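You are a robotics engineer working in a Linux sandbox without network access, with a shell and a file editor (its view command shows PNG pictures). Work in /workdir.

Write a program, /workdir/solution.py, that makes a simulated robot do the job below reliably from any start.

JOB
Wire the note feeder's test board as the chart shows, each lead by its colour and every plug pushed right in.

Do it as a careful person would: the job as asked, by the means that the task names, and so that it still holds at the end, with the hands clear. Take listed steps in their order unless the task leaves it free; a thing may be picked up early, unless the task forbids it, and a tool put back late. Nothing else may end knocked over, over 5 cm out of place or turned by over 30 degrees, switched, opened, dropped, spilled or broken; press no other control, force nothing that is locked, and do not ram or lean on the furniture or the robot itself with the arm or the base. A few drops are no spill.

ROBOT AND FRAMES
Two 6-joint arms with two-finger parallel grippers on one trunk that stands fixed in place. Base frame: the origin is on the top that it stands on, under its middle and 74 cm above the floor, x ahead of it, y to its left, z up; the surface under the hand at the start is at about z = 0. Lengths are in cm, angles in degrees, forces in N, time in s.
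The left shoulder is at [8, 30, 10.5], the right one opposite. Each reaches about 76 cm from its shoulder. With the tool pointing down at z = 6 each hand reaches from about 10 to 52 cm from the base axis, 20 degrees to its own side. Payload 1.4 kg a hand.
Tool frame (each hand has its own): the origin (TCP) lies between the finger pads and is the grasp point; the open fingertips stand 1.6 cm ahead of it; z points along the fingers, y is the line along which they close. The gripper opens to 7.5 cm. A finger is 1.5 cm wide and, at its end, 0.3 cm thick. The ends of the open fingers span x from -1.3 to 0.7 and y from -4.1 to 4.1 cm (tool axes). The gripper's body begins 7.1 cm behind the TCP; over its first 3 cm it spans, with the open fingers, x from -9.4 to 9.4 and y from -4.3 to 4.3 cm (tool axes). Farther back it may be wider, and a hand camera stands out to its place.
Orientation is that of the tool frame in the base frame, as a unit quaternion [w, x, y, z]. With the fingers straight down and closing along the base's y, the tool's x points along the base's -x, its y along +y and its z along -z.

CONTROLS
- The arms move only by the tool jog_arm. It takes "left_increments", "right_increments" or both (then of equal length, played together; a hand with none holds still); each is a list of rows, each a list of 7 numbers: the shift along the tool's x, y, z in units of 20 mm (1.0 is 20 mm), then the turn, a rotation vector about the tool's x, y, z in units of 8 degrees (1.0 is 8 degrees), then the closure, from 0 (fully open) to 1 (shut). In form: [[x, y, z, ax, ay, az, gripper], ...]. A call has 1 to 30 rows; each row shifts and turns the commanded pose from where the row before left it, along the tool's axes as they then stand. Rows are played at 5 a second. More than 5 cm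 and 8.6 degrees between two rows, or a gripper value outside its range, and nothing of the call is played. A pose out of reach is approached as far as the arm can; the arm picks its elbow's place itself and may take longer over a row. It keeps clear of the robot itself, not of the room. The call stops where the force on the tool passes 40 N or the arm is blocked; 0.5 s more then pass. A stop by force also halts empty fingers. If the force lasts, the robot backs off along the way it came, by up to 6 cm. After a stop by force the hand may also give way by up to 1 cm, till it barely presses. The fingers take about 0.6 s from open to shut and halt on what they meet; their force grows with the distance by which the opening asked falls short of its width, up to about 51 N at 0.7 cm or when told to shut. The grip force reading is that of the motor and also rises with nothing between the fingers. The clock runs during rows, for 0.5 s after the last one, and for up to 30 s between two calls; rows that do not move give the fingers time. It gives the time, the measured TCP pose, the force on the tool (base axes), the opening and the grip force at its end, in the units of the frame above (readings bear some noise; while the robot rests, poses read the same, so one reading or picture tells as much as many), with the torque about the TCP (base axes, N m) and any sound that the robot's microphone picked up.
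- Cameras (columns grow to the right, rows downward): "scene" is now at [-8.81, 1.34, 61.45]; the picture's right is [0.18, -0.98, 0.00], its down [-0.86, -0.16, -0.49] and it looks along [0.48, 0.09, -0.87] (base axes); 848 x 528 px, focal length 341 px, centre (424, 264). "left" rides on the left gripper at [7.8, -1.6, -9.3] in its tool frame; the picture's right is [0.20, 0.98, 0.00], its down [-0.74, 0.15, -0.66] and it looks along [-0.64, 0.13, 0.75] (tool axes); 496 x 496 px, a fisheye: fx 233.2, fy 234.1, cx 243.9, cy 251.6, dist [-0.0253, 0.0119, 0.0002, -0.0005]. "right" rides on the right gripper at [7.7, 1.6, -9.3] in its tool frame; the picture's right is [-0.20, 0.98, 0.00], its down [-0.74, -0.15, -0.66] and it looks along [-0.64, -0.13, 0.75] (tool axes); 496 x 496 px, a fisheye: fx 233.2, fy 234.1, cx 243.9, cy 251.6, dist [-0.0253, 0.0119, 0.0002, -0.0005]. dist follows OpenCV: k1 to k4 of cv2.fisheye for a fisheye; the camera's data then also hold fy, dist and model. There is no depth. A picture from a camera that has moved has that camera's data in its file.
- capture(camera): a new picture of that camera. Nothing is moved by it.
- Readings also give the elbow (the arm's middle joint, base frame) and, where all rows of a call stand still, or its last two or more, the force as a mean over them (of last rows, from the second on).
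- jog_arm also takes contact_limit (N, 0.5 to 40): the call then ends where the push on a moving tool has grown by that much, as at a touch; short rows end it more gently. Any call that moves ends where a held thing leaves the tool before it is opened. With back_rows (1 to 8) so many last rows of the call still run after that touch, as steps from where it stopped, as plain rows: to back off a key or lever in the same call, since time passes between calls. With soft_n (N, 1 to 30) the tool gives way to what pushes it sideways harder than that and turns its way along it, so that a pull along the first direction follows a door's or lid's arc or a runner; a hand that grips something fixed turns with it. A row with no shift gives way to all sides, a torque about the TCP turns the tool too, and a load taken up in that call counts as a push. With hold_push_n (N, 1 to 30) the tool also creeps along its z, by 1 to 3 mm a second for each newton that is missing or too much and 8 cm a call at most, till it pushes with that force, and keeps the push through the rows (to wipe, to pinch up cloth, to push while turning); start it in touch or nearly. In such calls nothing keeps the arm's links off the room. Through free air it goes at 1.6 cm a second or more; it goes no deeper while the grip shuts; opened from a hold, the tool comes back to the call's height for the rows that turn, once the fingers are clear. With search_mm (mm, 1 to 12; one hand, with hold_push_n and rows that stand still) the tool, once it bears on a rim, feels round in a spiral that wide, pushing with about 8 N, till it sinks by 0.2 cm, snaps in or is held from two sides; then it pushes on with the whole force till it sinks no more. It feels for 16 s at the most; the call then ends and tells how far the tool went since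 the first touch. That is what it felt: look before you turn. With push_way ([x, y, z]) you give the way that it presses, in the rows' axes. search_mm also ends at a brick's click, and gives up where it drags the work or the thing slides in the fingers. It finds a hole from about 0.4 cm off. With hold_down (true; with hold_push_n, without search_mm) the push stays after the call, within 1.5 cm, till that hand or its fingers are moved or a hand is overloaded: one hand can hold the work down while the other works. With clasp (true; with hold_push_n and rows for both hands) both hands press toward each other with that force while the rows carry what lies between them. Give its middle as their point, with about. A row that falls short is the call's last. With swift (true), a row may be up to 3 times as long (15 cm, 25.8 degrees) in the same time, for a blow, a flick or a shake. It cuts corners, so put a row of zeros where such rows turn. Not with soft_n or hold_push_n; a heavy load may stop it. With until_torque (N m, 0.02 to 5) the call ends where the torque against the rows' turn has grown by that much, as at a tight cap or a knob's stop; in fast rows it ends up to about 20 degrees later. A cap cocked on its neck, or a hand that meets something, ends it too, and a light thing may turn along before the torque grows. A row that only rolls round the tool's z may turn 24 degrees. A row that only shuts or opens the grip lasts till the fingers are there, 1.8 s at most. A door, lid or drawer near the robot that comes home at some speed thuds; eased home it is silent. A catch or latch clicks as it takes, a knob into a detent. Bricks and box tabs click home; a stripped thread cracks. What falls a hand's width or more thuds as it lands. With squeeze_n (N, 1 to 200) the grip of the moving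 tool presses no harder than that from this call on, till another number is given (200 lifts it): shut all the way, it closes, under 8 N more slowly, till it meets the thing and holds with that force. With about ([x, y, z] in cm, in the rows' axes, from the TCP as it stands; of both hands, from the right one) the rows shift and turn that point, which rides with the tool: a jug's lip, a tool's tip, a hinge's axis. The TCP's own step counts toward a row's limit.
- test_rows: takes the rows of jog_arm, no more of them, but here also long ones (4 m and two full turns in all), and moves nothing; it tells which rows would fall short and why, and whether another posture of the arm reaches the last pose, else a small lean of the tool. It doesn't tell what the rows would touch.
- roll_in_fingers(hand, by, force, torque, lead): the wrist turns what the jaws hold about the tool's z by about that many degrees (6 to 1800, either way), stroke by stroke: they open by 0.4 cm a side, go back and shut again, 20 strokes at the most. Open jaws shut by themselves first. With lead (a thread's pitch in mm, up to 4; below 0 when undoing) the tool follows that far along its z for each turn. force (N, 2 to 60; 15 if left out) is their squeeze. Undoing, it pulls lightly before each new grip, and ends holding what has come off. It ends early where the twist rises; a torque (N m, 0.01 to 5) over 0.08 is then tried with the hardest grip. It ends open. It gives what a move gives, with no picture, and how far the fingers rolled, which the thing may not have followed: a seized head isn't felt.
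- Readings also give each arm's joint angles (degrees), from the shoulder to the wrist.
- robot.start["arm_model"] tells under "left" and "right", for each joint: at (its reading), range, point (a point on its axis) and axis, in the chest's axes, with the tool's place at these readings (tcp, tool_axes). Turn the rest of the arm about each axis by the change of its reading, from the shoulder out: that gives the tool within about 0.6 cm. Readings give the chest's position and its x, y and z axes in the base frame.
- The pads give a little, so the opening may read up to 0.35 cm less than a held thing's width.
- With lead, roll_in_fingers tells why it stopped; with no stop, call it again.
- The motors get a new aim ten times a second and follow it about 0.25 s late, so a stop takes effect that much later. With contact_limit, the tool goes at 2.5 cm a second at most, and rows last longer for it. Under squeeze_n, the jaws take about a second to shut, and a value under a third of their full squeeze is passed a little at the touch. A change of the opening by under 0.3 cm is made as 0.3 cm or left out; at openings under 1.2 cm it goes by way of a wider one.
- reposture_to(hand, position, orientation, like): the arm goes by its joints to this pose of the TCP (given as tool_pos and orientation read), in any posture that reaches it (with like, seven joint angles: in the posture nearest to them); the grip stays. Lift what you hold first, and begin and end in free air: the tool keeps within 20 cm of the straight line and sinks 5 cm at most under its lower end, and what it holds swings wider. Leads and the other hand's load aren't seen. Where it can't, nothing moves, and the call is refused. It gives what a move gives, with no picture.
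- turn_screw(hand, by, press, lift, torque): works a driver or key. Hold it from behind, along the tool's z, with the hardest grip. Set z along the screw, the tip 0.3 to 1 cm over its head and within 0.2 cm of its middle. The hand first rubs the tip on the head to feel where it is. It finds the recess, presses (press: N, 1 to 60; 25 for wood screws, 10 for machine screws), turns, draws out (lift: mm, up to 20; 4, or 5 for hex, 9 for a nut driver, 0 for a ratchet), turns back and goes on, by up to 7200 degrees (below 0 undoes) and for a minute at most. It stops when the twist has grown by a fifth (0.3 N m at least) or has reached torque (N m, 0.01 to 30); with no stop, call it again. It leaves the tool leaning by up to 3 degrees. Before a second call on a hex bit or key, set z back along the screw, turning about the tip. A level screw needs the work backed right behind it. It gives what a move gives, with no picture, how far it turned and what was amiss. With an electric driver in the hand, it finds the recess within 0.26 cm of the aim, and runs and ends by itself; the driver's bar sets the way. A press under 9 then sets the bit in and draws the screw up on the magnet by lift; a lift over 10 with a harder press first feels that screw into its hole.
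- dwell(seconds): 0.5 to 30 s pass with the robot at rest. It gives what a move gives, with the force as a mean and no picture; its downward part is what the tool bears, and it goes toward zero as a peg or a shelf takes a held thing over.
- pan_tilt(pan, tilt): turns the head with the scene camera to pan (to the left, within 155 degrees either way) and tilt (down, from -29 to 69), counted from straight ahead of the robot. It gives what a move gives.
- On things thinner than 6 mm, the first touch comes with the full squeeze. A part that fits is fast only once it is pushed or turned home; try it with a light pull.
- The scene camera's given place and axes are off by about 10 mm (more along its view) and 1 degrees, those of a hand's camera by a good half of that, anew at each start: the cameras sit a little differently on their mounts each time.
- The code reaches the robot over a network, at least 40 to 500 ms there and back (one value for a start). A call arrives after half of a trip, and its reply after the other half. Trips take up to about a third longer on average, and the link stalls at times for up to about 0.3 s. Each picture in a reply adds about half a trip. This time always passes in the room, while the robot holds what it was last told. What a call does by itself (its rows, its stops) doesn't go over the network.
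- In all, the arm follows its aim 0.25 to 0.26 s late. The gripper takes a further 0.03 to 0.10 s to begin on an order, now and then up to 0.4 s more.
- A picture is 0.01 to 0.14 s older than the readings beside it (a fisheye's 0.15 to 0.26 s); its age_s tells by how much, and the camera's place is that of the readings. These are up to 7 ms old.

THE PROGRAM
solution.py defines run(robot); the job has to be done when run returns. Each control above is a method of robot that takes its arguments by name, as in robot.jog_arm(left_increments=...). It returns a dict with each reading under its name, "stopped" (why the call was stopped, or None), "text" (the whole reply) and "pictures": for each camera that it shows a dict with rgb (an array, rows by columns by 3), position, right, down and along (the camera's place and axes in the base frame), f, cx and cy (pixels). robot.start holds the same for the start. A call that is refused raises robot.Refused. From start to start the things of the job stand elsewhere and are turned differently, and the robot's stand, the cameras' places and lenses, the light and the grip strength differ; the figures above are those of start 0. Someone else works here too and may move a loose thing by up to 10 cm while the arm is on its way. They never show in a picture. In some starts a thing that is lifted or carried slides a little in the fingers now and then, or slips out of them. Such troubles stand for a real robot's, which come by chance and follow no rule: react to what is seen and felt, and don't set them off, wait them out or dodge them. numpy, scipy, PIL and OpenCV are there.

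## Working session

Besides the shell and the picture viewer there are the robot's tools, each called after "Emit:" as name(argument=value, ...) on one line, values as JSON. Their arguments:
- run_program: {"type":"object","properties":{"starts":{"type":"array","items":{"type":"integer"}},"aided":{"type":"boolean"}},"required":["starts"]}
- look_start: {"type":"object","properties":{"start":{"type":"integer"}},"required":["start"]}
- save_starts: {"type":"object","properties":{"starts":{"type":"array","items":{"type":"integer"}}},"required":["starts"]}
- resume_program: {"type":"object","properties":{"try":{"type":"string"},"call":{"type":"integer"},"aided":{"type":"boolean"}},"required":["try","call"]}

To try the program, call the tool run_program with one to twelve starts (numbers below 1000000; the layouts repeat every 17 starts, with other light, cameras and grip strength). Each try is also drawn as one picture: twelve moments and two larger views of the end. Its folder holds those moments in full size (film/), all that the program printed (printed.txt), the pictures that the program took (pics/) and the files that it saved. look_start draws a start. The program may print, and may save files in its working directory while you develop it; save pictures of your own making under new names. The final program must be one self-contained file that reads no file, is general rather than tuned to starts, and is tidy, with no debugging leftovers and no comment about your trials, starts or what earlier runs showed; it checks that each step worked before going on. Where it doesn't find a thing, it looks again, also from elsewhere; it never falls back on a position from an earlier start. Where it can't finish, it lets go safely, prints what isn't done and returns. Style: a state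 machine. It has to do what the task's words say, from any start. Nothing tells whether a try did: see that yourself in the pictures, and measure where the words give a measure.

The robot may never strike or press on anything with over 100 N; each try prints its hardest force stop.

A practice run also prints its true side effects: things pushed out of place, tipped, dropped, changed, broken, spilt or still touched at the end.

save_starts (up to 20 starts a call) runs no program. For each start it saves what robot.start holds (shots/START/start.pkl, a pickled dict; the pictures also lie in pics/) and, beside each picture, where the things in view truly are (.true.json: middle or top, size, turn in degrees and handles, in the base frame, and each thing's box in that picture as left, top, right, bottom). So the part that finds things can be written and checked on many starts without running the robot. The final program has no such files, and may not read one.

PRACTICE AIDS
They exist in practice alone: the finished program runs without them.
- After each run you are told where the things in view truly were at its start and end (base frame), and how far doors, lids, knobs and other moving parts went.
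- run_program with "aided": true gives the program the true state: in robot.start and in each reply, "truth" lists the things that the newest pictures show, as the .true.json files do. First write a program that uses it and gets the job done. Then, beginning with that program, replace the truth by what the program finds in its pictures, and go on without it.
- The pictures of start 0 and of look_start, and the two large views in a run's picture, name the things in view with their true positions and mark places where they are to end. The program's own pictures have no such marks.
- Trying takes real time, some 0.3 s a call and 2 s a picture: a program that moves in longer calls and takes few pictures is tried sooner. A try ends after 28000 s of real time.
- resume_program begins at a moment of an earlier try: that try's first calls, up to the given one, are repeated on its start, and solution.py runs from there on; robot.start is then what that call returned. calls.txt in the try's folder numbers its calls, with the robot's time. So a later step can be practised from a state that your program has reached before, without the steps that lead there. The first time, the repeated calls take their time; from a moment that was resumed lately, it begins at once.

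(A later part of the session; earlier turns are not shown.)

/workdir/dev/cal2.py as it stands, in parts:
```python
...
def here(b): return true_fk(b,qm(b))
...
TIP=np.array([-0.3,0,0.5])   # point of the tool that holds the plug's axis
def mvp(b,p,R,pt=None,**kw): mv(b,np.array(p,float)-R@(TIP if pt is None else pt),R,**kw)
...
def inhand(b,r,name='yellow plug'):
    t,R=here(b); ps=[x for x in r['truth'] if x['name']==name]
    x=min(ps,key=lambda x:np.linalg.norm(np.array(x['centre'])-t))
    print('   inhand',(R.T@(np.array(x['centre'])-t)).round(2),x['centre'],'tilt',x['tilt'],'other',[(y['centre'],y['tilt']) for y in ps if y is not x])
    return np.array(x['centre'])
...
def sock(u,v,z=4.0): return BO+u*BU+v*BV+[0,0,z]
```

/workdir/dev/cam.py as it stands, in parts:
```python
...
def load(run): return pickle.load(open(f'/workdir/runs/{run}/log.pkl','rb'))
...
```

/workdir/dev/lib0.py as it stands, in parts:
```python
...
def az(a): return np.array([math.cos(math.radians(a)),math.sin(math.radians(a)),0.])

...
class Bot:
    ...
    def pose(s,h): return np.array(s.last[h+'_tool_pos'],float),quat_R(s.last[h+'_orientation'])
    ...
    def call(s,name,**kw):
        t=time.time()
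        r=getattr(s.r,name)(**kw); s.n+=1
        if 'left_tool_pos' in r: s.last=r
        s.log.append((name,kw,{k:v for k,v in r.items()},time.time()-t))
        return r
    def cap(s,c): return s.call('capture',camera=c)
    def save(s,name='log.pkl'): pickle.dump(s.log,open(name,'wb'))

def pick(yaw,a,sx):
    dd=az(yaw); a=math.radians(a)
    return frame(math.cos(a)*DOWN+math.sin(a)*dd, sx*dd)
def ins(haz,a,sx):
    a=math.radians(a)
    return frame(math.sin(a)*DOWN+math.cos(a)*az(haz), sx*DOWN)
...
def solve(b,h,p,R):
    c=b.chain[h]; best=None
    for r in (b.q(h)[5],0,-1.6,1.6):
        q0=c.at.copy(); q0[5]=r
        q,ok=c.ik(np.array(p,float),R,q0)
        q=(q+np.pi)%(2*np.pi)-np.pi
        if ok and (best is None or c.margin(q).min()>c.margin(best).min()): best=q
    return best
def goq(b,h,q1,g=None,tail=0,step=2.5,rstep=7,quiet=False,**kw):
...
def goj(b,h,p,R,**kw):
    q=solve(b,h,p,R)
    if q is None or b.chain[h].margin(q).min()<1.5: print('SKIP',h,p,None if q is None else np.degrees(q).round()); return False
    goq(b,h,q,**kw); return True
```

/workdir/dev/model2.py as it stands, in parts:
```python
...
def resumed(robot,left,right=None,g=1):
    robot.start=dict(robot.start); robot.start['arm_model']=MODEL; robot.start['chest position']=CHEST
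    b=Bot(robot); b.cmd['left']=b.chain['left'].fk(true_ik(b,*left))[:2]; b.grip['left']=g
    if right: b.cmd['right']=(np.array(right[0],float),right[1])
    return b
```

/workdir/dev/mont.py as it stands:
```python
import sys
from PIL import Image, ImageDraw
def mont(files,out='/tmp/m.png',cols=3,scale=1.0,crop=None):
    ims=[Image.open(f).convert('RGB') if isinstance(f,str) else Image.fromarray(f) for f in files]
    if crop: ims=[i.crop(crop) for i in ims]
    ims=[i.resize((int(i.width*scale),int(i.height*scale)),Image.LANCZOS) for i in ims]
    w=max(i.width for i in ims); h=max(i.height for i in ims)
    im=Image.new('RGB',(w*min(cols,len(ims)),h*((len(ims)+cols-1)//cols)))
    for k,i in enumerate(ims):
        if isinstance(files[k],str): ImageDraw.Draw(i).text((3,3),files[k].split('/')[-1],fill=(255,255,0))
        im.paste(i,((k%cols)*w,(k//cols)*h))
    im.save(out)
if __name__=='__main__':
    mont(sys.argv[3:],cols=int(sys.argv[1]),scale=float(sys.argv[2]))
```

Emit:
resume_program(try="009_start2", call=29, aided=true)

```text
start 2: the program ran to its end; ended at 81 s after 41 calls; force stops 3, the hardest at 51 N; side effects: fd yellow lead a is still touched; picture: runs/012_start2/film.png
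truly, at the start (base frame, cm): red lead middle [29.1, 7.1, 0.3]; red plug middle [38.8, 8.1, 0.6], turned 73.0 degrees; red plug middle [38.3, 4.1, 0.6], turned -85.0 degrees; yellow lead middle [27.2, -2.1, 0.3]; yellow plug middle [36.6, 0.6, 0.6], turned 83.0 degrees; yellow plug middle [36.9, -3.4, 0.6], turned -74.0 degrees; blue lead middle [41.1, 59.9, 0.3]; blue plug middle [43.9, 69.3, 0.6], turned 140.0 degrees; blue plug middle [47.4, 67.3, 0.6], turned -17.0 degrees; black lead middle [28.2, -12.6, 0.3]; black plug middle [37.1, -8.5, 0.6], turned 92.0 degrees; black plug middle [38.0, -12.4, 0.6], turned -65.0 degrees; test board middle [30.6, 32.2, 3.0], turned -97.0 degrees; wiring chart middle [59.9, 34.1, 13.3], turned -84.0 degrees
truly, at the end (base frame, cm): red lead middle [29.1, 7.1, 0.3]; red plug middle [38.8, 8.1, 0.6], turned 73.0 degrees; red plug middle [38.3, 4.1, 0.6], turned -93.0 degrees; yellow lead middle [25.8, 13.0, 4.3]; yellow plug middle [26.2, 21.6, 5.8], turned -78.0 degrees; yellow plug middle [35.7, 3.4, 0.9], turned 59.0 degrees; blue plug middle [43.9, 69.3, 0.6], turned 140.0 degrees; blue plug middle [47.4, 67.3, 0.6], turned -17.0 degrees; black lead middle [28.2, -12.6, 0.3]; black plug middle [37.1, -8.5, 0.6], turned 92.0 degrees; black plug middle [38.0, -12.4, 0.6], turned -65.0 degrees; test board middle [30.5, 32.2, 3.0], turned -97.0 degrees; wiring chart middle [59.9, 34.1, 13.3], turned -84.0 degrees
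 [25.94 22.89  6.17] err [-0.11 -0.12  1.42] rot [-1.  -0.   0.7] F [-5.9, 5.7, 13.1] w 1.12 q [-14.4, -23.6, 0.0, 144.5, 51.6, 31.4, -80.6] stop None

   inhand [-0.32  0.16  1.06] [26.3, 21.6, 6.2] tilt 1 other [([35.7, 3.4, 0.9], 77)]
go left t=65.8 to [25.94 22.89  5.67] err [-0.12 -0.16  1.43] rot [-1.1  0.3  0.7] F [-5.4, 6.2, 14.4] w 1.12 q [-14.4, -23.0, 0.0, 145.3, 50.4, 31.4, -80.6] stop None

   inhand [-0.38  0.18  0.98] [26.3, 21.6, 5.8] tilt 1 other [([35.7, 3.4, 0.9], 77)]
go left t=67.9 to [25.94 22.89  5.17] err [-0.13 -0.15  1.86] rot [-1.5  0.9  1.3] F [-8.1, 12.0, 20.4] w 1.12 q [-14.5, -22.9, 0.0, 145.5, 50.0, 31.2, -79.6] stop None

   inhand [-0.45  0.17  0.96] [26.3, 21.6, 5.8] tilt 1 other [([35.7, 3.4, 0.9], 77)]
go left t=69.5 to [25.94 22.89  4.67] err [-0.13 -0.13  2.31] rot [-2.2  0.8  1.8] F [-11.4, 11.4, 25.0] w 1.12 q [-15.0, -22.8, 0.0, 145.9, 49.6, 30.5, -79.7] stop None

   inhand [-0.49  0.15  0.95] [26.3, 21.6, 5.8] tilt 1 other [([35.7, 3.4, 0.9], 77)]
go left t=71.1 to [25.94 22.89  4.17] err [-0.11 -0.17  2.77] rot [-2.6  0.8  1.8] F [-13.8, 15.2, 27.2] w 1.12 q [-15.2, -22.7, 0.0, 146.2, 49.2, 30.0, -79.7] stop None

   inhand [-0.49  0.15  0.89] [26.3, 21.6, 5.8] tilt 0 other [([35.7, 3.4, 0.9], 77)]
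[]
go left t=73.4 to [25.94 22.89  3.67] err [-0.11 -0.16  3.54] rot [-2.9  0.7  2.2] F [0.0, -0.8, 0.4] w 1.12 q [-15.6, -23.3, 0.0, 146.1, 49.7, 29.7, -79.5] stop stopped in row 1 (left hand): the force on the tool passed its limit at 44 N (the readings are from after the stop); the commanded pose is now the measured one

   inhand [-0.26  0.15  1.04] [26.3, 21.6, 5.8] tilt 0 other [([35.7, 3.4, 0.9], 77)]
[]
go left t=76.4 to [25.94 22.89  3.17] err [-0.11 -0.18  4.02] rot [-4.5  0.9  2.8] F [0.2, -0.9, 0.3] w 1.12 q [-16.5, -22.5, 0.0, 146.4, 49.8, 28.3, -80.0] stop stopped in row 9 (left hand): the force on the tool passed its limit at 51 N (the readings are from after the stop); the commanded pose is now the measured one

   inhand [-0.24  0.15  1.01] [26.3, 21.6, 5.8] tilt 1 other [([35.7, 3.4, 0.9], 77)]
[]
go left t=79.4 to [25.94 22.89  2.67] err [-0.13 -0.2   4.5 ] rot [-5.3  1.1  3.2] F [-1.0, -0.1, 0.6] w 1.12 q [-16.9, -22.5, 0.0, 146.7, 49.5, 27.6, -79.7] stop stopped in row 9 (left hand): the force on the tool passed its limit at 47 N (the readings are from after the stop); the commanded pose is now the measured one

   inhand [-0.22  0.08  0.96] [26.2, 21.6, 5.8] tilt 2 other [([35.7, 3.4, 0.9], 77)]
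```

```bash
cd /workdir/dev; grep -v '^$' ../runs/012_start2/printed.txt | head -24 | cut -c1-200; python3 show.py 012 left -c 6 -s 1.4 -r 0: -k "(130,180,370,400)"; python3 show.py 012 right -c 4 -s 2 -r 0: -k "(100,100,330,300)" -o /tmp/m2.png
```

```text
goq right t=42.9 to [39.99  1.    9.  ] err [-0.06 -0.45  0.39] dq [-0.3 -1.   0.4  0.6  0.6 -0.2] F [-6.7, -2.7, -1.8] w 7.51 stop None
mv 2 [25.85 22.59 12.37] err [-0.32 -0.06 -0.37] [0.7 0.3 0. ] F [-0.3, 0.3, 0.3] w 1.12 59.8 None
   inhand [-0.22  0.06  1.06] [25.9, 21.6, 11.6] tilt 1 other [([35.8, 3.4, 0.9], 71)]
mv 6 [25.85 22.59  7.57] err [-0.01 -0.04 -0.16] [-0.3  0.3  0.2] F [-1.4, -1.3, -0.3] w 1.12 59.8 None
   inhand [-0.35  0.02  1.11] [26.2, 21.5, 7.1] tilt 1 other [([35.7, 3.4, 0.9], 77)]
[0.08179877 0.14760036 0.1       ]
mv 9 [25.93 22.74  7.67] err [-0.02 -0.03 -0.05] [0.1 0.1 0. ] F [-1.3, -1.3, -1.7] w 1.12 59.7 None
   inhand [-0.32  0.06  1.08] [26.3, 21.7, 7.3] tilt 1 other [([35.7, 3.4, 0.9], 77)]
[-0.01820123 -0.05239964 -0.1       ]
mv 11 [25.91 22.69  7.57] err [ 0.04 -0.03  0.05] [ 0.1 -0.1  0. ] F [0.5, 0.1, 0.4] w 1.12 60.0 None
   inhand [-0.3   0.13  1.05] [26.4, 21.7, 7.3] tilt 1 other [([35.7, 3.4, 0.9], 77)]
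[-0.11820123 -0.05239964 -0.1       ]
go left t=57.2 to [25.94 22.89  8.17] err [-0.05 -0.07  0.35] rot [-0.  0. -0.] F [-0.5, 1.2, 3.1] w 1.12 q [-13.8, -24.0, 0.0, 142.0, 54.5, 32.3, -81.2] stop None
   inhand [-0.28  0.13  1.02] [26.3, 21.7, 7.1] tilt 1 other [([35.7, 3.4, 0.9], 77)]
go left t=58.7 to [25.94 22.89  7.67] err [-0.09 -0.13  0.5 ] rot [-0.2  0.   0. ] F [-1.2, 1.9, 5.4] w 1.12 q [-13.8, -23.9, 0.0, 142.9, 53.6, 32.1, -81.0] stop None
   inhand [-0.33  0.06  1.01] [26.2, 21.6, 6.8] tilt 1 other [([35.7, 3.4, 0.9], 77)]
go left t=60.3 to [25.94 22.89  7.17] err [-0.08 -0.08  0.7 ] rot [-0.3  0.   0.1] F [-1.8, 1.4, 6.2] w 1.12 q [-14.0, -23.7, 0.0, 143.5, 52.8, 32.1, -81.1] stop None
   inhand [-0.35  0.03  1.05] [26.2, 21.6, 6.5] tilt 1 other [([35.7, 3.4, 0.9], 77)]
go left t=62.5 to [25.94 22.89  6.67] err [-0.08 -0.15  1.01] rot [-0.4  0.1  0.4] F [-3.9, 4.1, 11.2] w 1.12 q [-13.8, -23.7, 0.0, 144.0, 52.0, 32.0, -80.5] stop None
   inhand [-0.32  0.14  1.02] [26.3, 21.6, 6.3] tilt 1 other [([35.7, 3.4, 0.9], 77)]
go left t=64.2 to [25.94 22.89  6.17] err [-0.11 -0.12  1.42] rot [-1.  -0.   0.7] F [-5.9, 5.7, 13.1] w 1.12 q [-14.4, -23.6, 0.0, 144.5, 51.6, 31.4, -80.6] stop None
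   inhand [-0.32  0.16  1.06] [26.3, 21.6, 6.2] tilt 1 other [([35.7, 3.4, 0.9], 77)]
go left t=65.8 to [25.94 22.89  5.67] err [-0.12 -0.16  1.43] rot [-1.1  0.3  0.7] F [-5.4, 6.2, 14.4] w 1.12 q [-14.4, -23.0, 0.0, 145.3, 50.4, 31.4, -80.6] stop None
   inhand [-0.38  0.18  0.98] [26.3, 21.6, 5.8] tilt 1 other [([35.7, 3.4, 0.9], 77)]
16
5
```

View /tmp/m.png

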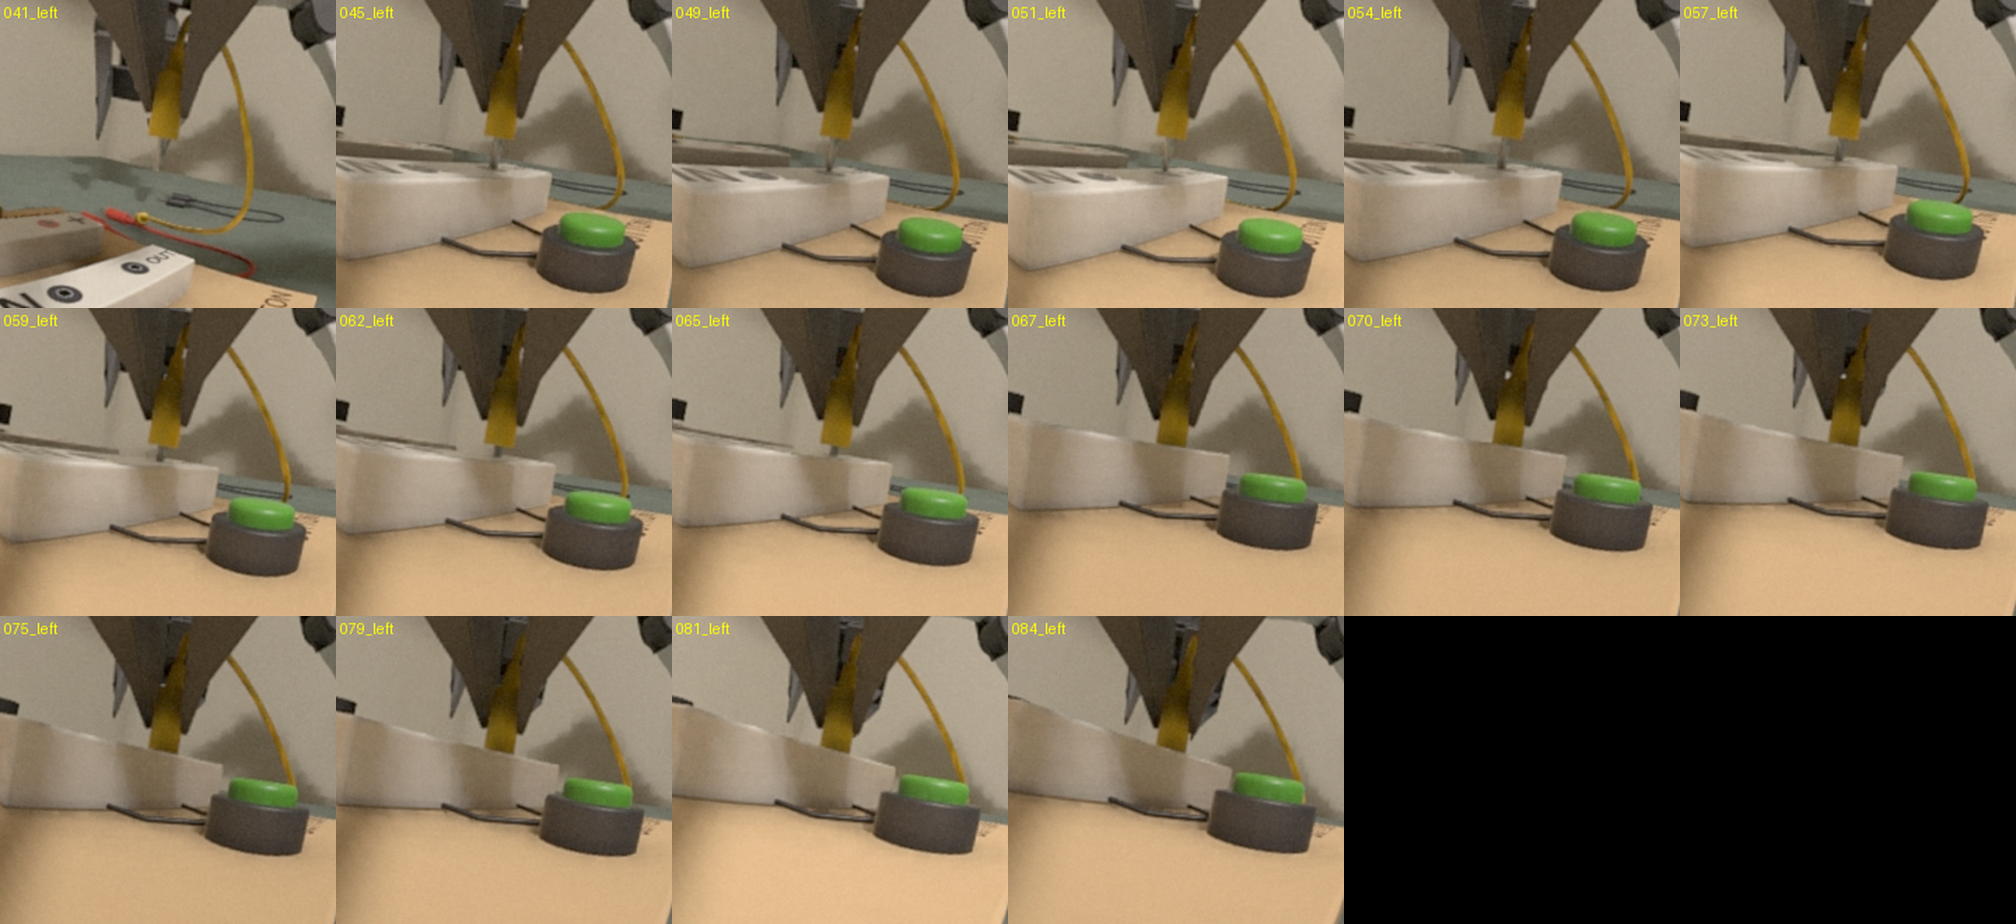

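View /tmp/m2.png

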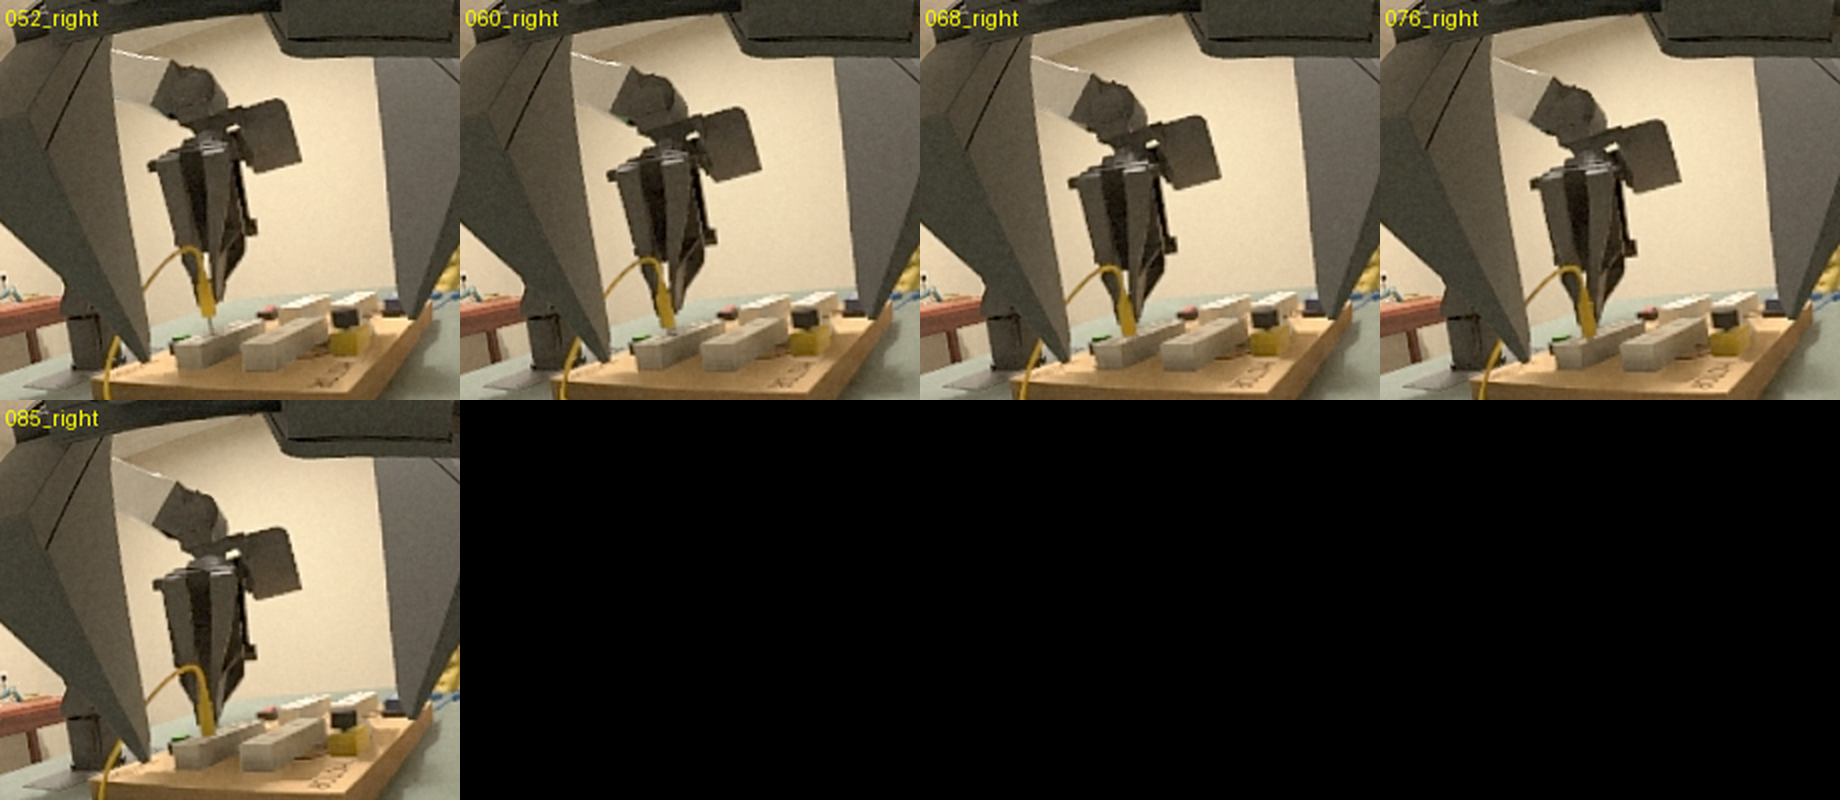

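```bash
cd /workdir/dev; cat > e10.py <<'E'
def run(robot):
  A=35
  R=ins(-10,A,1)
  b=resumed(robot,(sock(9,-3,15)-R@TIP,R),((42,-17,7),pick(110,30,-1)))
  try:
    goj(b,'right',(40,1,9),pick(115,45,-1))
    C=np.array([-0.3,0.1,1.06]); D=np.array([math.cos(math.radians(34)),0,math.sin(math.radians(34))]); TP=C+3.3*D
    mvp(b,sock(11,-3,9),ins(-72,34,1),pt=TP)
    h=az(-72); s=az(18)
    for tilt,off in ((0,0.2*s),(0,0.3*s),(0,0.4*s),(0,-0.3*s),(0,0.3*h),(0,-0.3*h),(0,0.5*h),(10,0*h),(20,0*h),(35,0*h),(35,-0.3*h)):
        R=ins(-72,34+tilt,1); T=sock(11,-3,4.4)+off
        mvp(b,T+[0,0,1],R,pt=TP)
        mvp(b,T,R,pt=TP,fine=3)
        t,Rt=here(b); print('TRIAL',tilt,off.round(2),'tip',(t+Rt@TP-sock(11,-3)).round(2))
        p,R=b.cmd['left']
        for d in (1.0,1.7):
            goq(b,'left',solve(b,'left',p+d*(Rt@D),R),step=0.3,quiet=True); t,Rq=here(b); print('      tip',(t+Rq@TP-sock(11,-3)).round(2),b.last['left_force'])
        inhand(b,b.cap('left'))
        goq(b,'left',solve(b,'left',p-1.5*(Rt@D),R),quiet=True)
  finally:
    b.save()
E
cat lib0.py cal2.py model2.py e10.py > ../solution.py
```

```text
(no output)
```

Emit:
resume_program(try="009_start2", call=29, aided=true)

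```text
start 2: the program ran to its end; ended at 156 s after 96 calls; force stops 0; side effects: fd yellow lead a is still touched; picture: runs/013_start2/film.png
truly, at the start (base frame, cm): red lead middle [29.1, 7.1, 0.3]; red plug middle [38.8, 8.1, 0.6], turned 73.0 degrees; red plug middle [38.3, 4.1, 0.6], turned -85.0 degrees; yellow lead middle [27.2, -2.1, 0.3]; yellow plug middle [36.6, 0.6, 0.6], turned 83.0 degrees; yellow plug middle [36.9, -3.4, 0.6], turned -74.0 degrees; blue lead middle [41.1, 59.9, 0.3]; blue plug middle [43.9, 69.3, 0.6], turned 140.0 degrees; blue plug middle [47.4, 67.3, 0.6], turned -17.0 degrees; black lead middle [28.2, -12.6, 0.3]; black plug middle [37.1, -8.5, 0.6], turned 92.0 degrees; black plug middle [38.0, -12.4, 0.6], turned -65.0 degrees; test board middle [30.6, 32.2, 3.0], turned -97.0 degrees; wiring chart middle [59.9, 34.1, 13.3], turned -84.0 degrees
truly, at the end (base frame, cm): red lead middle [29.1, 7.1, 0.3]; red plug middle [38.8, 8.1, 0.6], turned 67.0 degrees; red plug middle [38.3, 4.1, 0.6], turned -92.0 degrees; yellow lead middle [25.8, 11.0, 4.3]; yellow plug middle [27.0, 19.6, 8.4], turned -84.0 degrees; yellow plug middle [35.7, 3.2, 0.7], turned 65.0 degrees; black lead middle [28.2, -12.6, 0.3]; black plug middle [37.1, -8.5, 0.6], turned 92.0 degrees; black plug middle [38.0, -12.4, 0.6], turned -65.0 degrees; test board middle [30.6, 32.2, 3.0], turned -97.0 degrees; wiring chart middle [59.9, 34.1, 13.3], turned -84.0 degrees
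22.9   8.04] err [-0.   -0.07 -0.15] [-0.1  0.2  0. ] F [-0.9, -1.0, -1.2] w 1.12 60.0 None
TRIAL 0 [-0.09  0.29 -0.  ] tip [-0.11  0.21  0.25]
      tip [-0.26  0.22 -0.11] [-1.1, 2.5, 6.4]
      tip [ 0.15  0.06 -0.13] [-3.6, 2.8, 9.4]
   inhand [-0.3   0.12  1.01] [26.4, 21.8, 7.2] tilt 1 other [([35.7, 3.4, 0.9], 76)]
mv 54 [26.02 22.14  9.04] err [ 0.2  -0.18 -0.01] [-0.5  0.   0.1] F [1.8, 2.3, 1.1] w 1.12 59.8 None
mv 58 [26.02 22.14  8.04] err [-0.07 -0.01 -0.15] [ 0.1  0.3 -0.2] F [1.0, 0.3, 0.7] w 1.12 60.3 None
TRIAL 0 [ 0.15 -0.48  0.  ] tip [ 0.07 -0.48  0.24]
      tip [-0.03 -0.5  -0.1 ] [-0.2, 2.9, 5.1]
      tip [ 0.13 -0.72 -0.12] [-2.0, 3.7, 9.6]
   inhand [-0.3   0.11  1.03] [26.4, 21.0, 7.2] tilt 1 other [([35.7, 3.4, 0.9], 76)]
mv 63 [26.06 22.    9.17] err [-0.31 -0.13 -0.49] [-0.5  0.9  0.1] F [-2.6, 0.4, -2.1] w 1.12 59.6 None
mv 65 [26.06 22.    8.17] err [-0.05 -0.05 -0.01] [-0.3  0.1  0.1] F [0.0, -0.1, 1.3] w 1.12 60.0 None
TRIAL 10 [ 0. -0.  0.] tip [-0.06 -0.07  0.39]
      tip [-0.01 -0.08 -0.35] [-0.9, -1.3, 3.9]
      tip [-0.01 -0.07 -0.47] [-2.4, 1.7, 10.3]
   inhand [-0.22  0.09  0.97] [26.4, 21.2, 6.8] tilt 11 other [([35.7, 3.4, 0.9], 76)]
mv 70 [26.27 21.37  9.18] err [-0.21 -0.15 -0.35] [-0.3 -0.1  0. ] F [-2.3, 0.9, -1.7] w 1.12 59.8 None
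mv 74 [26.27 21.37  8.18] err [-0.08  0.05 -0.3 ] [0.1 0.5 0.2] F [1.1, 1.1, 0.2] w 1.12 60.1 None
TRIAL 20 [ 0. -0.  0.] tip [-0.11  0.05  0.1 ]
      tip [-0.01  0.36 -0.09] [0.5, -0.2, 5.4]
      tip [-0.    0.39 -0.13] [-0.5, 1.3, 9.9]
   inhand [-0.18  0.02  0.83] [26.5, 21.2, 7.1] tilt 21 other [([35.7, 3.4, 0.9], 76)]
mv 79 [26.57 20.44  8.99] err [-0.08 -0.17 -0.35] [-0.3 -0.2 -0.3] F [-2.6, 1.4, -2.9] w 1.12 60.5 None
mv 83 [26.57 20.44  7.99] err [ 0.02  0.04 -0.11] [ 0.3 -0.1  0.3] F [-2.1, 0.4, -0.8] w 1.12 60.3 None
TRIAL 35 [ 0. -0.  0.] tip [0.02 0.06 0.29]
      tip [-0.13  0.44 -0.09] [1.5, -2.5, 5.2]
      tip [-0.12  0.51 -0.12] [-0.8, -2.3, 8.4]
   inhand [-0.06  0.05  0.75] [26.6, 20.7, 6.8] tilt 36 other [([35.7, 3.2, 0.7], 87)]
mv 88 [26.47 20.73  8.99] err [ 0.22 -0.26 -0.17] [0.4 0.1 0.1] F [1.9, -1.2, 1.0] w 1.12 59.6 None
mv 92 [26.47 20.73  7.99] err [ 0.04 -0.03  0.09] [-0.5 -0.6  0. ] F [1.2, -0.9, 0.4] w 1.12 59.9 None
TRIAL 35 [-0.09  0.29 -0.  ] tip [-0.02  0.22  0.48]
      tip [-0.18  0.59 -0.09] [2.6, -1.4, 4.7]
      tip [-0.17  0.62 -0.09] [-0.1, -3.0, 6.8]
   inhand [-0.01  0.07  0.81] [26.5, 20.9, 6.8] tilt 34 other [([35.7, 3.2, 0.7], 87)]
```

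```bash
cd /workdir/dev; grep -v '^mv' ../runs/013_start2/printed.txt | cut -c1-120
```

```text
goq right t=42.9 to [39.99  1.    9.  ] err [-0.06 -0.45  0.39] dq [-0.3 -1.   0.4  0.6  0.6 -0.2] F [-6.7, -2.7, -1.8] 
TRIAL 0 [0.19 0.06 0.  ] tip [0.11 0.03 0.42]
      tip [0.44 0.17 0.01] [0.0, -1.2, 1.3]
      tip [ 0.53 -0.04 -0.1 ] [-1.2, 2.5, 6.4]
   inhand [-0.33  0.14  1.11] [26.8, 21.6, 7.2] tilt 2 other [([35.7, 3.4, 0.9], 76)]
TRIAL 0 [0.29 0.09 0.  ] tip [0.22 0.08 0.23]
      tip [ 0.53  0.16 -0.08] [-1.6, 1.3, 5.6]
      tip [ 0.71 -0.09 -0.11] [-2.2, 3.6, 8.4]
   inhand [-0.32  0.18  1.07] [27.0, 21.6, 7.2] tilt 2 other [([35.7, 3.4, 0.9], 76)]
TRIAL 0 [0.38 0.12 0.  ] tip [0.38 0.18 0.4 ]
      tip [ 0.14  0.11 -0.13] [-0.2, 0.7, 4.6]
      tip [ 0.04 -0.03 -0.76] [-0.7, -0.4, 6.1]
   inhand [-0.38  0.04  1.08] [26.3, 21.6, 6.6] tilt 1 other [([35.7, 3.4, 0.9], 76)]
TRIAL 0 [-0.29 -0.09 -0.  ] tip [-0.21 -0.13  0.4 ]
      tip [-0.05 -0.16 -0.4 ] [-0.5, 0.8, 2.7]
      tip [-0.04 -0.17 -0.81] [-1.8, 2.6, 7.0]
   inhand [-0.3   0.11  1.03] [26.2, 21.5, 6.5] tilt 2 other [([35.7, 3.4, 0.9], 76)]
TRIAL 0 [ 0.09 -0.29  0.  ] tip [ 0.16 -0.2   0.25]
      tip [ 0.13 -0.18 -0.16] [-0.5, 1.9, 6.7]
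      tip [ 0.1  -0.26 -0.19] [-3.9, 4.9, 14.2]
   inhand [-0.25  0.13  1.  ] [26.4, 21.5, 7.1] tilt 1 other [([35.7, 3.4, 0.9], 76)]
TRIAL 0 [-0.09  0.29 -0.  ] tip [-0.11  0.21  0.25]
      tip [-0.26  0.22 -0.11] [-1.1, 2.5, 6.4]
      tip [ 0.15  0.06 -0.13] [-3.6, 2.8, 9.4]
   inhand [-0.3   0.12  1.01] [26.4, 21.8, 7.2] tilt 1 other [([35.7, 3.4, 0.9], 76)]
TRIAL 0 [ 0.15 -0.48  0.  ] tip [ 0.07 -0.48  0.24]
      tip [-0.03 -0.5  -0.1 ] [-0.2, 2.9, 5.1]
      tip [ 0.13 -0.72 -0.12] [-2.0, 3.7, 9.6]
   inhand [-0.3   0.11  1.03] [26.4, 21.0, 7.2] tilt 1 other [([35.7, 3.4, 0.9], 76)]
TRIAL 10 [ 0. -0.  0.] tip [-0.06 -0.07  0.39]
      tip [-0.01 -0.08 -0.35] [-0.9, -1.3, 3.9]
      tip [-0.01 -0.07 -0.47] [-2.4, 1.7, 10.3]
   inhand [-0.22  0.09  0.97] [26.4, 21.2, 6.8] tilt 11 other [([35.7, 3.4, 0.9], 76)]
TRIAL 20 [ 0. -0.  0.] tip [-0.11  0.05  0.1 ]
      tip [-0.01  0.36 -0.09] [0.5, -0.2, 5.4]
      tip [-0.    0.39 -0.13] [-0.5, 1.3, 9.9]
   inhand [-0.18  0.02  0.83] [26.5, 21.2, 7.1] tilt 21 other [([35.7, 3.4, 0.9], 76)]
TRIAL 35 [ 0. -0.  0.] tip [0.02 0.06 0.29]
      tip [-0.13  0.44 -0.09] [1.5, -2.5, 5.2]
      tip [-0.12  0.51 -0.12] [-0.8, -2.3, 8.4]
   inhand [-0.06  0.05  0.75] [26.6, 20.7, 6.8] tilt 36 other [([35.7, 3.2, 0.7], 87)]
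TRIAL 35 [-0.09  0.29 -0.  ] tip [-0.02  0.22  0.48]
      tip [-0.18  0.59 -0.09] [2.6, -1.4, 4.7]
      tip [-0.17  0.62 -0.09] [-0.1, -3.0, 6.8]
   inhand [-0.01  0.07  0.81] [26.5, 20.9, 6.8] tilt 34 other [([35.7, 3.2, 0.7], 87)]
```

```bash
cd /workdir/dev; cat > e11.py <<'E'
def run(robot):
  A=35
  R=ins(-10,A,1)
  b=resumed(robot,(sock(9,-3,15)-R@TIP,R),((42,-17,7),pick(110,30,-1)))
  try:
    C=np.array([-0.3,0.1,1.06]); D=np.array([math.cos(math.radians(34)),0,math.sin(math.radians(34))]); TP=C+3.3*D
    mvp(b,sock(11,-3,9),ins(-72,34,1),pt=TP)
    h=az(-72); s=az(18)
    for tilt,off in ((0,0.25*s),(0,-0.3*h),(0,0.3*h),(5,-0.3*s),(-5,0.4*s)):
        R=ins(-72,34+tilt,1); T=sock(11,-3,4.3)+off
        mvp(b,T+[0,0,1],R,pt=TP)
        mvp(b,T,R,pt=TP,fine=3)
        t,Rt=here(b); print('TRIAL',tilt,off.round(2),'tip',(t+Rt@TP-sock(11,-3)).round(2))
        p,R=b.cmd['left']
        r=b.call('jog_arm',left_increments=[[0,0,0,0,0,0,1]]*3,hold_push_n=8,search_mm=5,push_way=[float(x) for x in D])
        print([l for l in r['text'].split('\n') if not l.startswith(('left_','right_','chest','head'))])
        t,Rq=here(b); print('      tip',(t+Rq@TP-sock(11,-3)).round(2),b.last['left_force'])
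        inhand(b,b.cap('left'))
        b.cmd['left']=b.pose('left'); p,R=b.cmd['left']
        goq(b,'left',solve(b,'left',p+[0,0,4.5],R),quiet=True,step=0.5)
        t,Rq=here(b); print('      out',(t+Rq@TP-sock(11,-3)).round(2),b.last['left_force'])
        inhand(b,b.cap('left'))
  finally:
    b.save()
E
cat lib0.py cal2.py model2.py e11.py > ../solution.py
```

```text
(no output)
```

Emit:
resume_program(try="009_start2", call=29, aided=true)

```text
start 2: the program ran to its end; ended at 168 s after 44 calls; force stops 0; side effects: fd yellow lead a is still touched; picture: runs/014_start2/film.png
truly, at the start (base frame, cm): red lead middle [29.1, 7.1, 0.3]; red plug middle [38.8, 8.1, 0.6], turned 73.0 degrees; red plug middle [38.3, 4.1, 0.6], turned -85.0 degrees; yellow lead middle [27.2, -2.1, 0.3]; yellow plug middle [36.6, 0.6, 0.6], turned 83.0 degrees; yellow plug middle [36.9, -3.4, 0.6], turned -74.0 degrees; blue lead middle [41.1, 59.9, 0.3]; blue plug middle [43.9, 69.3, 0.6], turned 140.0 degrees; blue plug middle [47.4, 67.3, 0.6], turned -17.0 degrees; black lead middle [28.2, -12.6, 0.3]; black plug middle [37.1, -8.5, 0.6], turned 92.0 degrees; black plug middle [38.0, -12.4, 0.6], turned -65.0 degrees; test board middle [30.6, 32.2, 3.0], turned -97.0 degrees; wiring chart middle [59.9, 34.1, 13.3], turned -84.0 degrees
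truly, at the end (base frame, cm): red lead middle [29.1, 7.1, 0.3]; red plug middle [38.8, 8.1, 0.6], turned 73.0 degrees; red plug middle [38.3, 4.1, 0.6], turned -93.0 degrees; yellow lead middle [26.0, 13.7, 4.8]; yellow plug middle [25.9, 22.5, 6.9], turned -76.0 degrees; yellow plug middle [35.7, 3.4, 0.9], turned 57.0 degrees; blue plug middle [43.9, 69.3, 0.6], turned 140.0 degrees; blue plug middle [47.4, 67.3, 0.6], turned -17.0 degrees; black lead middle [28.2, -12.6, 0.3]; black plug middle [37.1, -8.5, 0.6], turned 92.0 degrees; black plug middle [38.0, -12.4, 0.6], turned -65.0 degrees; test board middle [30.7, 32.8, 3.5], turned -100.0 degrees; wiring chart middle [59.9, 34.1, 13.3], turned -84.0 degrees
0.0, -40.0]", 'the left tool went since the first touch: [-0.49, -0.07, -0.56]', 'stopped in row 3 (left hand): it sank and bears again, or is held from two sides; the commanded pose is now the measured one']
      tip [-0.08 -0.03 -0.45] [-1.0, 0.6, -0.2]
   inhand [-0.32  0.2   1.14] [25.8, 21.8, 6.8] tilt 10 other [([35.7, 3.4, 0.9], 75)]
      out [-0.2  -0.11  3.58] [0.4, 0.5, -0.8]
   inhand [-0.26  0.19  1.08] [25.7, 21.8, 10.8] tilt 9 other [([35.7, 3.4, 0.9], 75)]
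mv 18 [25.96 22.33  8.94] err [-0.36 -0.03 -0.12] [0.3 0.6 0.2] F [-1.9, 0.5, 0.5] w 1.12 60.2 None
mv 22 [25.96 22.33  7.94] err [ 0.01  0.01 -0.24] [ 0.3  0.2 -0.1] F [0.8, 0.0, -0.6] w 1.12 60.5 None
TRIAL 0 [ 0.09 -0.29  0.  ] tip [ 0.09 -0.26  0.06]
['time: 109.3', "left joints allow a turn about the tool's z of: [30.0, -230.0]", 'the left tool went since the first touch: [0.43, -0.24, -0.16]']
      tip [ 0.82 -0.86 -0.23] [-2.6, 5.8, 13.9]
   inhand [-0.47  0.07  1.05] [27.0, 21.1, 7.2] tilt 6 other [([35.7, 3.4, 0.9], 75)]
      out [ 0.52 -0.04  1.41] [0.2, 1.0, -2.4]
   inhand [-0.22  0.15  0.96] [26.8, 21.8, 8.7] tilt 1 other [([35.7, 3.4, 0.9], 75)]
mv 27 [25.68 22.21  9.02] err [ 0.19  0.56 -1.4 ] [ 4.8  0.3 -0.3] F [-1.4, 5.3, 9.2] w 1.12 59.9 None
mv 31 [25.68 22.21  8.02] err [-0.01 -0.04 -0.5 ] [ 0.1  0.4 -0.2] F [-1.2, -1.4, 1.9] w 1.12 60.3 None
TRIAL 5 [-0.29 -0.09 -0.  ] tip [-0.32 -0.13 -0.2 ]
['time: 136.6', "left joints allow a turn about the tool's z of: [30.0, -230.0]", 'the left tool went since the first touch: [0.11, 0.39, -0.74]']
      tip [-0.15  0.12 -1.23] [-2.9, -0.9, 9.8]
   inhand [-0.49 -0.06  1.12] [26.2, 21.6, 6.2] tilt 3 other [([35.7, 3.4, 0.9], 75)]
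      out [-1.53  1.11 -0.2 ] [-1.8, -0.9, -11.2]
   inhand [-0.09  0.02  1.08] [25.0, 22.6, 6.9] tilt 6 other [([35.7, 3.4, 0.9], 75)]
mv 36 [26.15 23.03  8.84] err [-1.6   0.69 -2.15] [ 4.7  5.3 -1.3] F [-1.7, 0.3, -2.4] w 1.13 59.6 None
mv 40 [26.15 23.03  7.84] err [-0.06  0.01 -1.01] [ 0.9  0.5 -0.4] F [1.2, 4.1, -8.7] w 1.12 59.9 None
TRIAL -5 [0.38 0.12 0.  ] tip [ 0.28  0.18 -0.73]
['time: 164.1', "left joints allow a turn about the tool's z of: [20.0, -230.0]", 'the left tool went since the first touch: [-0.63, -0.18, -0.33]']
      tip [ 0.66 -0.49 -1.09] [-9.8, 1.0, 10.5]
   inhand [-0.29  0.04  1.1 ] [26.7, 21.8, 6.1] tilt 3 other [([35.7, 3.4, 0.9], 75)]
      out [-0.22  0.52 -0.16] [-0.6, -0.6, -13.8]
   inhand [-0.12  0.03  1.17] [25.9, 22.5, 6.9] tilt 1 other [([35.7, 3.4, 0.9], 75)]
```

```bash
cd /workdir/dev; grep -v '^mv' ../runs/014_start2/printed.txt | cut -c1-520
```

```text
TRIAL 0 [0.24 0.08 0.  ] tip [0.24 0.04 0.25]
['time: 57.5', "left joints allow a turn about the tool's z of: [30.0, -230.0]", 'the left tool went since the first touch: [-0.22, 0.11, -0.8]', 'stopped in row 3 (left hand): it sank and bears again, or is held from two sides; the commanded pose is now the measured one']
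      tip [ 0.02 -0.1  -0.88] [0.8, 0.4, -0.2]
   inhand [-0.29  0.08  1.06] [26.2, 21.7, 6.4] tilt 2 other [([35.7, 3.4, 0.9], 75)]
      out [-0.09 -0.02  3.  ] [0.4, -0.9, -1.5]
   inhand [-0.33  0.04  1.1 ] [26.1, 21.7, 10.3] tilt 2 other [([35.7, 3.4, 0.9], 75)]
TRIAL 0 [-0.09  0.29 -0.  ] tip [-0.18  0.24  0.15]
['time: 81.9', "left joints allow a turn about the tool's z of: [20.0, -40.0]", 'the left tool went since the first touch: [-0.49, -0.07, -0.56]', 'stopped in row 3 (left hand): it sank and bears again, or is held from two sides; the commanded pose is now the measured one']
      tip [-0.08 -0.03 -0.45] [-1.0, 0.6, -0.2]
   inhand [-0.32  0.2   1.14] [25.8, 21.8, 6.8] tilt 10 other [([35.7, 3.4, 0.9], 75)]
      out [-0.2  -0.11  3.58] [0.4, 0.5, -0.8]
   inhand [-0.26  0.19  1.08] [25.7, 21.8, 10.8] tilt 9 other [([35.7, 3.4, 0.9], 75)]
TRIAL 0 [ 0.09 -0.29  0.  ] tip [ 0.09 -0.26  0.06]
['time: 109.3', "left joints allow a turn about the tool's z of: [30.0, -230.0]", 'the left tool went since the first touch: [0.43, -0.24, -0.16]']
      tip [ 0.82 -0.86 -0.23] [-2.6, 5.8, 13.9]
   inhand [-0.47  0.07  1.05] [27.0, 21.1, 7.2] tilt 6 other [([35.7, 3.4, 0.9], 75)]
      out [ 0.52 -0.04  1.41] [0.2, 1.0, -2.4]
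   inhand [-0.22  0.15  0.96] [26.8, 21.8, 8.7] tilt 1 other [([35.7, 3.4, 0.9], 75)]
TRIAL 5 [-0.29 -0.09 -0.  ] tip [-0.32 -0.13 -0.2 ]
['time: 136.6', "left joints allow a turn about the tool's z of: [30.0, -230.0]", 'the left tool went since the first touch: [0.11, 0.39, -0.74]']
      tip [-0.15  0.12 -1.23] [-2.9, -0.9, 9.8]
   inhand [-0.49 -0.06  1.12] [26.2, 21.6, 6.2] tilt 3 other [([35.7, 3.4, 0.9], 75)]
      out [-1.53  1.11 -0.2 ] [-1.8, -0.9, -11.2]
   inhand [-0.09  0.02  1.08] [25.0, 22.6, 6.9] tilt 6 other [([35.7, 3.4, 0.9], 75)]
TRIAL -5 [0.38 0.12 0.  ] tip [ 0.28  0.18 -0.73]
['time: 164.1', "left joints allow a turn about the tool's z of: [20.0, -230.0]", 'the left tool went since the first touch: [-0.63, -0.18, -0.33]']
      tip [ 0.66 -0.49 -1.09] [-9.8, 1.0, 10.5]
   inhand [-0.29  0.04  1.1 ] [26.7, 21.8, 6.1] tilt 3 other [([35.7, 3.4, 0.9], 75)]
      out [-0.22  0.52 -0.16] [-0.6, -0.6, -13.8]
   inhand [-0.12  0.03  1.17] [25.9, 22.5, 6.9] tilt 1 other [([35.7, 3.4, 0.9], 75)]
```

```bash
cd /workdir/dev; python3 - <<'E'
from cam import *
L=load('012_start2')
for n,kw,r,t in L:
    if n=='capture' and kw['camera']=='left':
        print([(t['centre'],t['size'],t['foot_top_z']) for t in r['truth'] if t['name']=='yellow plug' and t['centre'][2]>3])
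print([t for t in r['truth']])
E
```

```text
[([25.9, 21.6, 11.6], [1.2, 1.2, 5.0], [9.1, 14.1])]
[([26.2, 21.5, 7.1], [1.2, 1.2, 5.0], [4.6, 9.6])]
[([26.3, 21.7, 7.3], [1.2, 1.2, 5.0], [4.7, 9.8])]
[([26.4, 21.7, 7.3], [1.2, 1.2, 5.0], [4.8, 9.8])]
[([26.3, 21.7, 7.1], [1.2, 1.2, 5.0], [4.6, 9.6])]
[([26.2, 21.6, 6.8], [1.2, 1.2, 5.0], [4.2, 9.3])]
[([26.2, 21.6, 6.5], [1.2, 1.2, 5.0], [3.9, 9.0])]
[([26.3, 21.6, 6.3], [1.2, 1.2, 5.0], [3.8, 8.8])]
[([26.3, 21.6, 6.2], [1.2, 1.2, 5.0], [3.7, 8.7])]
[([26.3, 21.6, 5.8], [1.2, 1.2, 5.0], [3.3, 8.3])]
[([26.3, 21.6, 5.8], [1.2, 1.2, 5.0], [3.3, 8.3])]
[([26.3, 21.6, 5.8], [1.2, 1.2, 5.0], [3.3, 8.3])]
[([26.3, 21.6, 5.8], [1.2, 1.2, 5.0], [3.3, 8.3])]
[([26.3, 21.6, 5.8], [1.2, 1.2, 5.0], [3.3, 8.3])]
[([26.3, 21.6, 5.8], [1.2, 1.2, 5.0], [3.3, 8.3])]
[([26.2, 21.6, 5.8], [1.2, 1.2, 5.0], [3.3, 8.4])]
[{'name': 'red lead', 'centre': [29.1, 7.1, 0.3], 'corners': [[23.5, 5.8, 0.2], [36.0, 4.4, 0.6], [36.5, 8.4, 0.6], [23.9, 9.6, 0.2]], 'top_z': 0.6}, {'name': 'red plug', 'centre': [38.8, 8.1, 0.6], 'size': [1.2, 1.2, 5.0], 'yaw': 73.0, 'tilt': 90, 'foot_top_z': [0.0, 1.2]}, {'name': 'red plug', 'centre': [38.3, 4.1, 0.6], 'size': [1.2, 1.2, 5.0], 'yaw': -93.0, 'tilt': 90, 'foot_top_z': [0.0, 1.3]}, {'name': 'yellow lead', 'centre': [25.8, 13.0, 4.3], 'corners': [[21.6, 14.3, 3.9], [33.9, 4.7, 1.4], [33.9, 4.7, 1.4], [26.3, 21.6, 8.1]], 'top_z': 10.3}, {'name': 'yellow plug', 'centre': [26.2, 21.6, 5.8], 'size': [1.2, 1.2, 5.0], 'yaw': -78.0, 'tilt': 2, 'foot_top_z': [3.3, 8.4]}, {'name': 'yellow plug', 'centre': [35.7, 3.4, 0.9], 'size': [1.2, 1.2, 5.0], 'yaw': 59.0, 'tilt': 77, 'foot_top_z': [-0.5, 2.2]}, {'name': 'black lead', 'centre': [28.2, -12.6, 0.3], 'corners': [[22.6, -11.9, 0.2], [23.4, -15.7, 0.2], [35.7, -12.9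, 0.6], [34.8, -9.0, 0.6]], 'top_z': 0.6}, {'name': 'black plug', 'centre': [37.1, -8.5, 0.6], 'size': [1.2, 1.2, 5.0], 'yaw': 92.0, 'tilt': 90, 'foot_top_z': [0.0, 1.2]}, {'name': 'black plug', 'centre': [38.0, -12.4, 0.6], 'size': [1.2, 1.2, 5.0], 'yaw': -65.0, 'tilt': 90, 'foot_top_z': [0.0, 1.2]}, {'name': 'test board', 'centre': [30.5, 32.2, 3.0], 'size': [36.0, 21.0, 6.0], 'yaw': -97.0, 'tilt': 0, 'foot_top_z': [0.0, 6.0]}, {'name': 'wiring chart', 'centre': [59.9, 34.1, 13.3], 'size': [42.0, 19.3, 26.5], 'yaw': -84.0, 'tilt': 0, 'foot_top_z': [0.0, 26.5]}]
```

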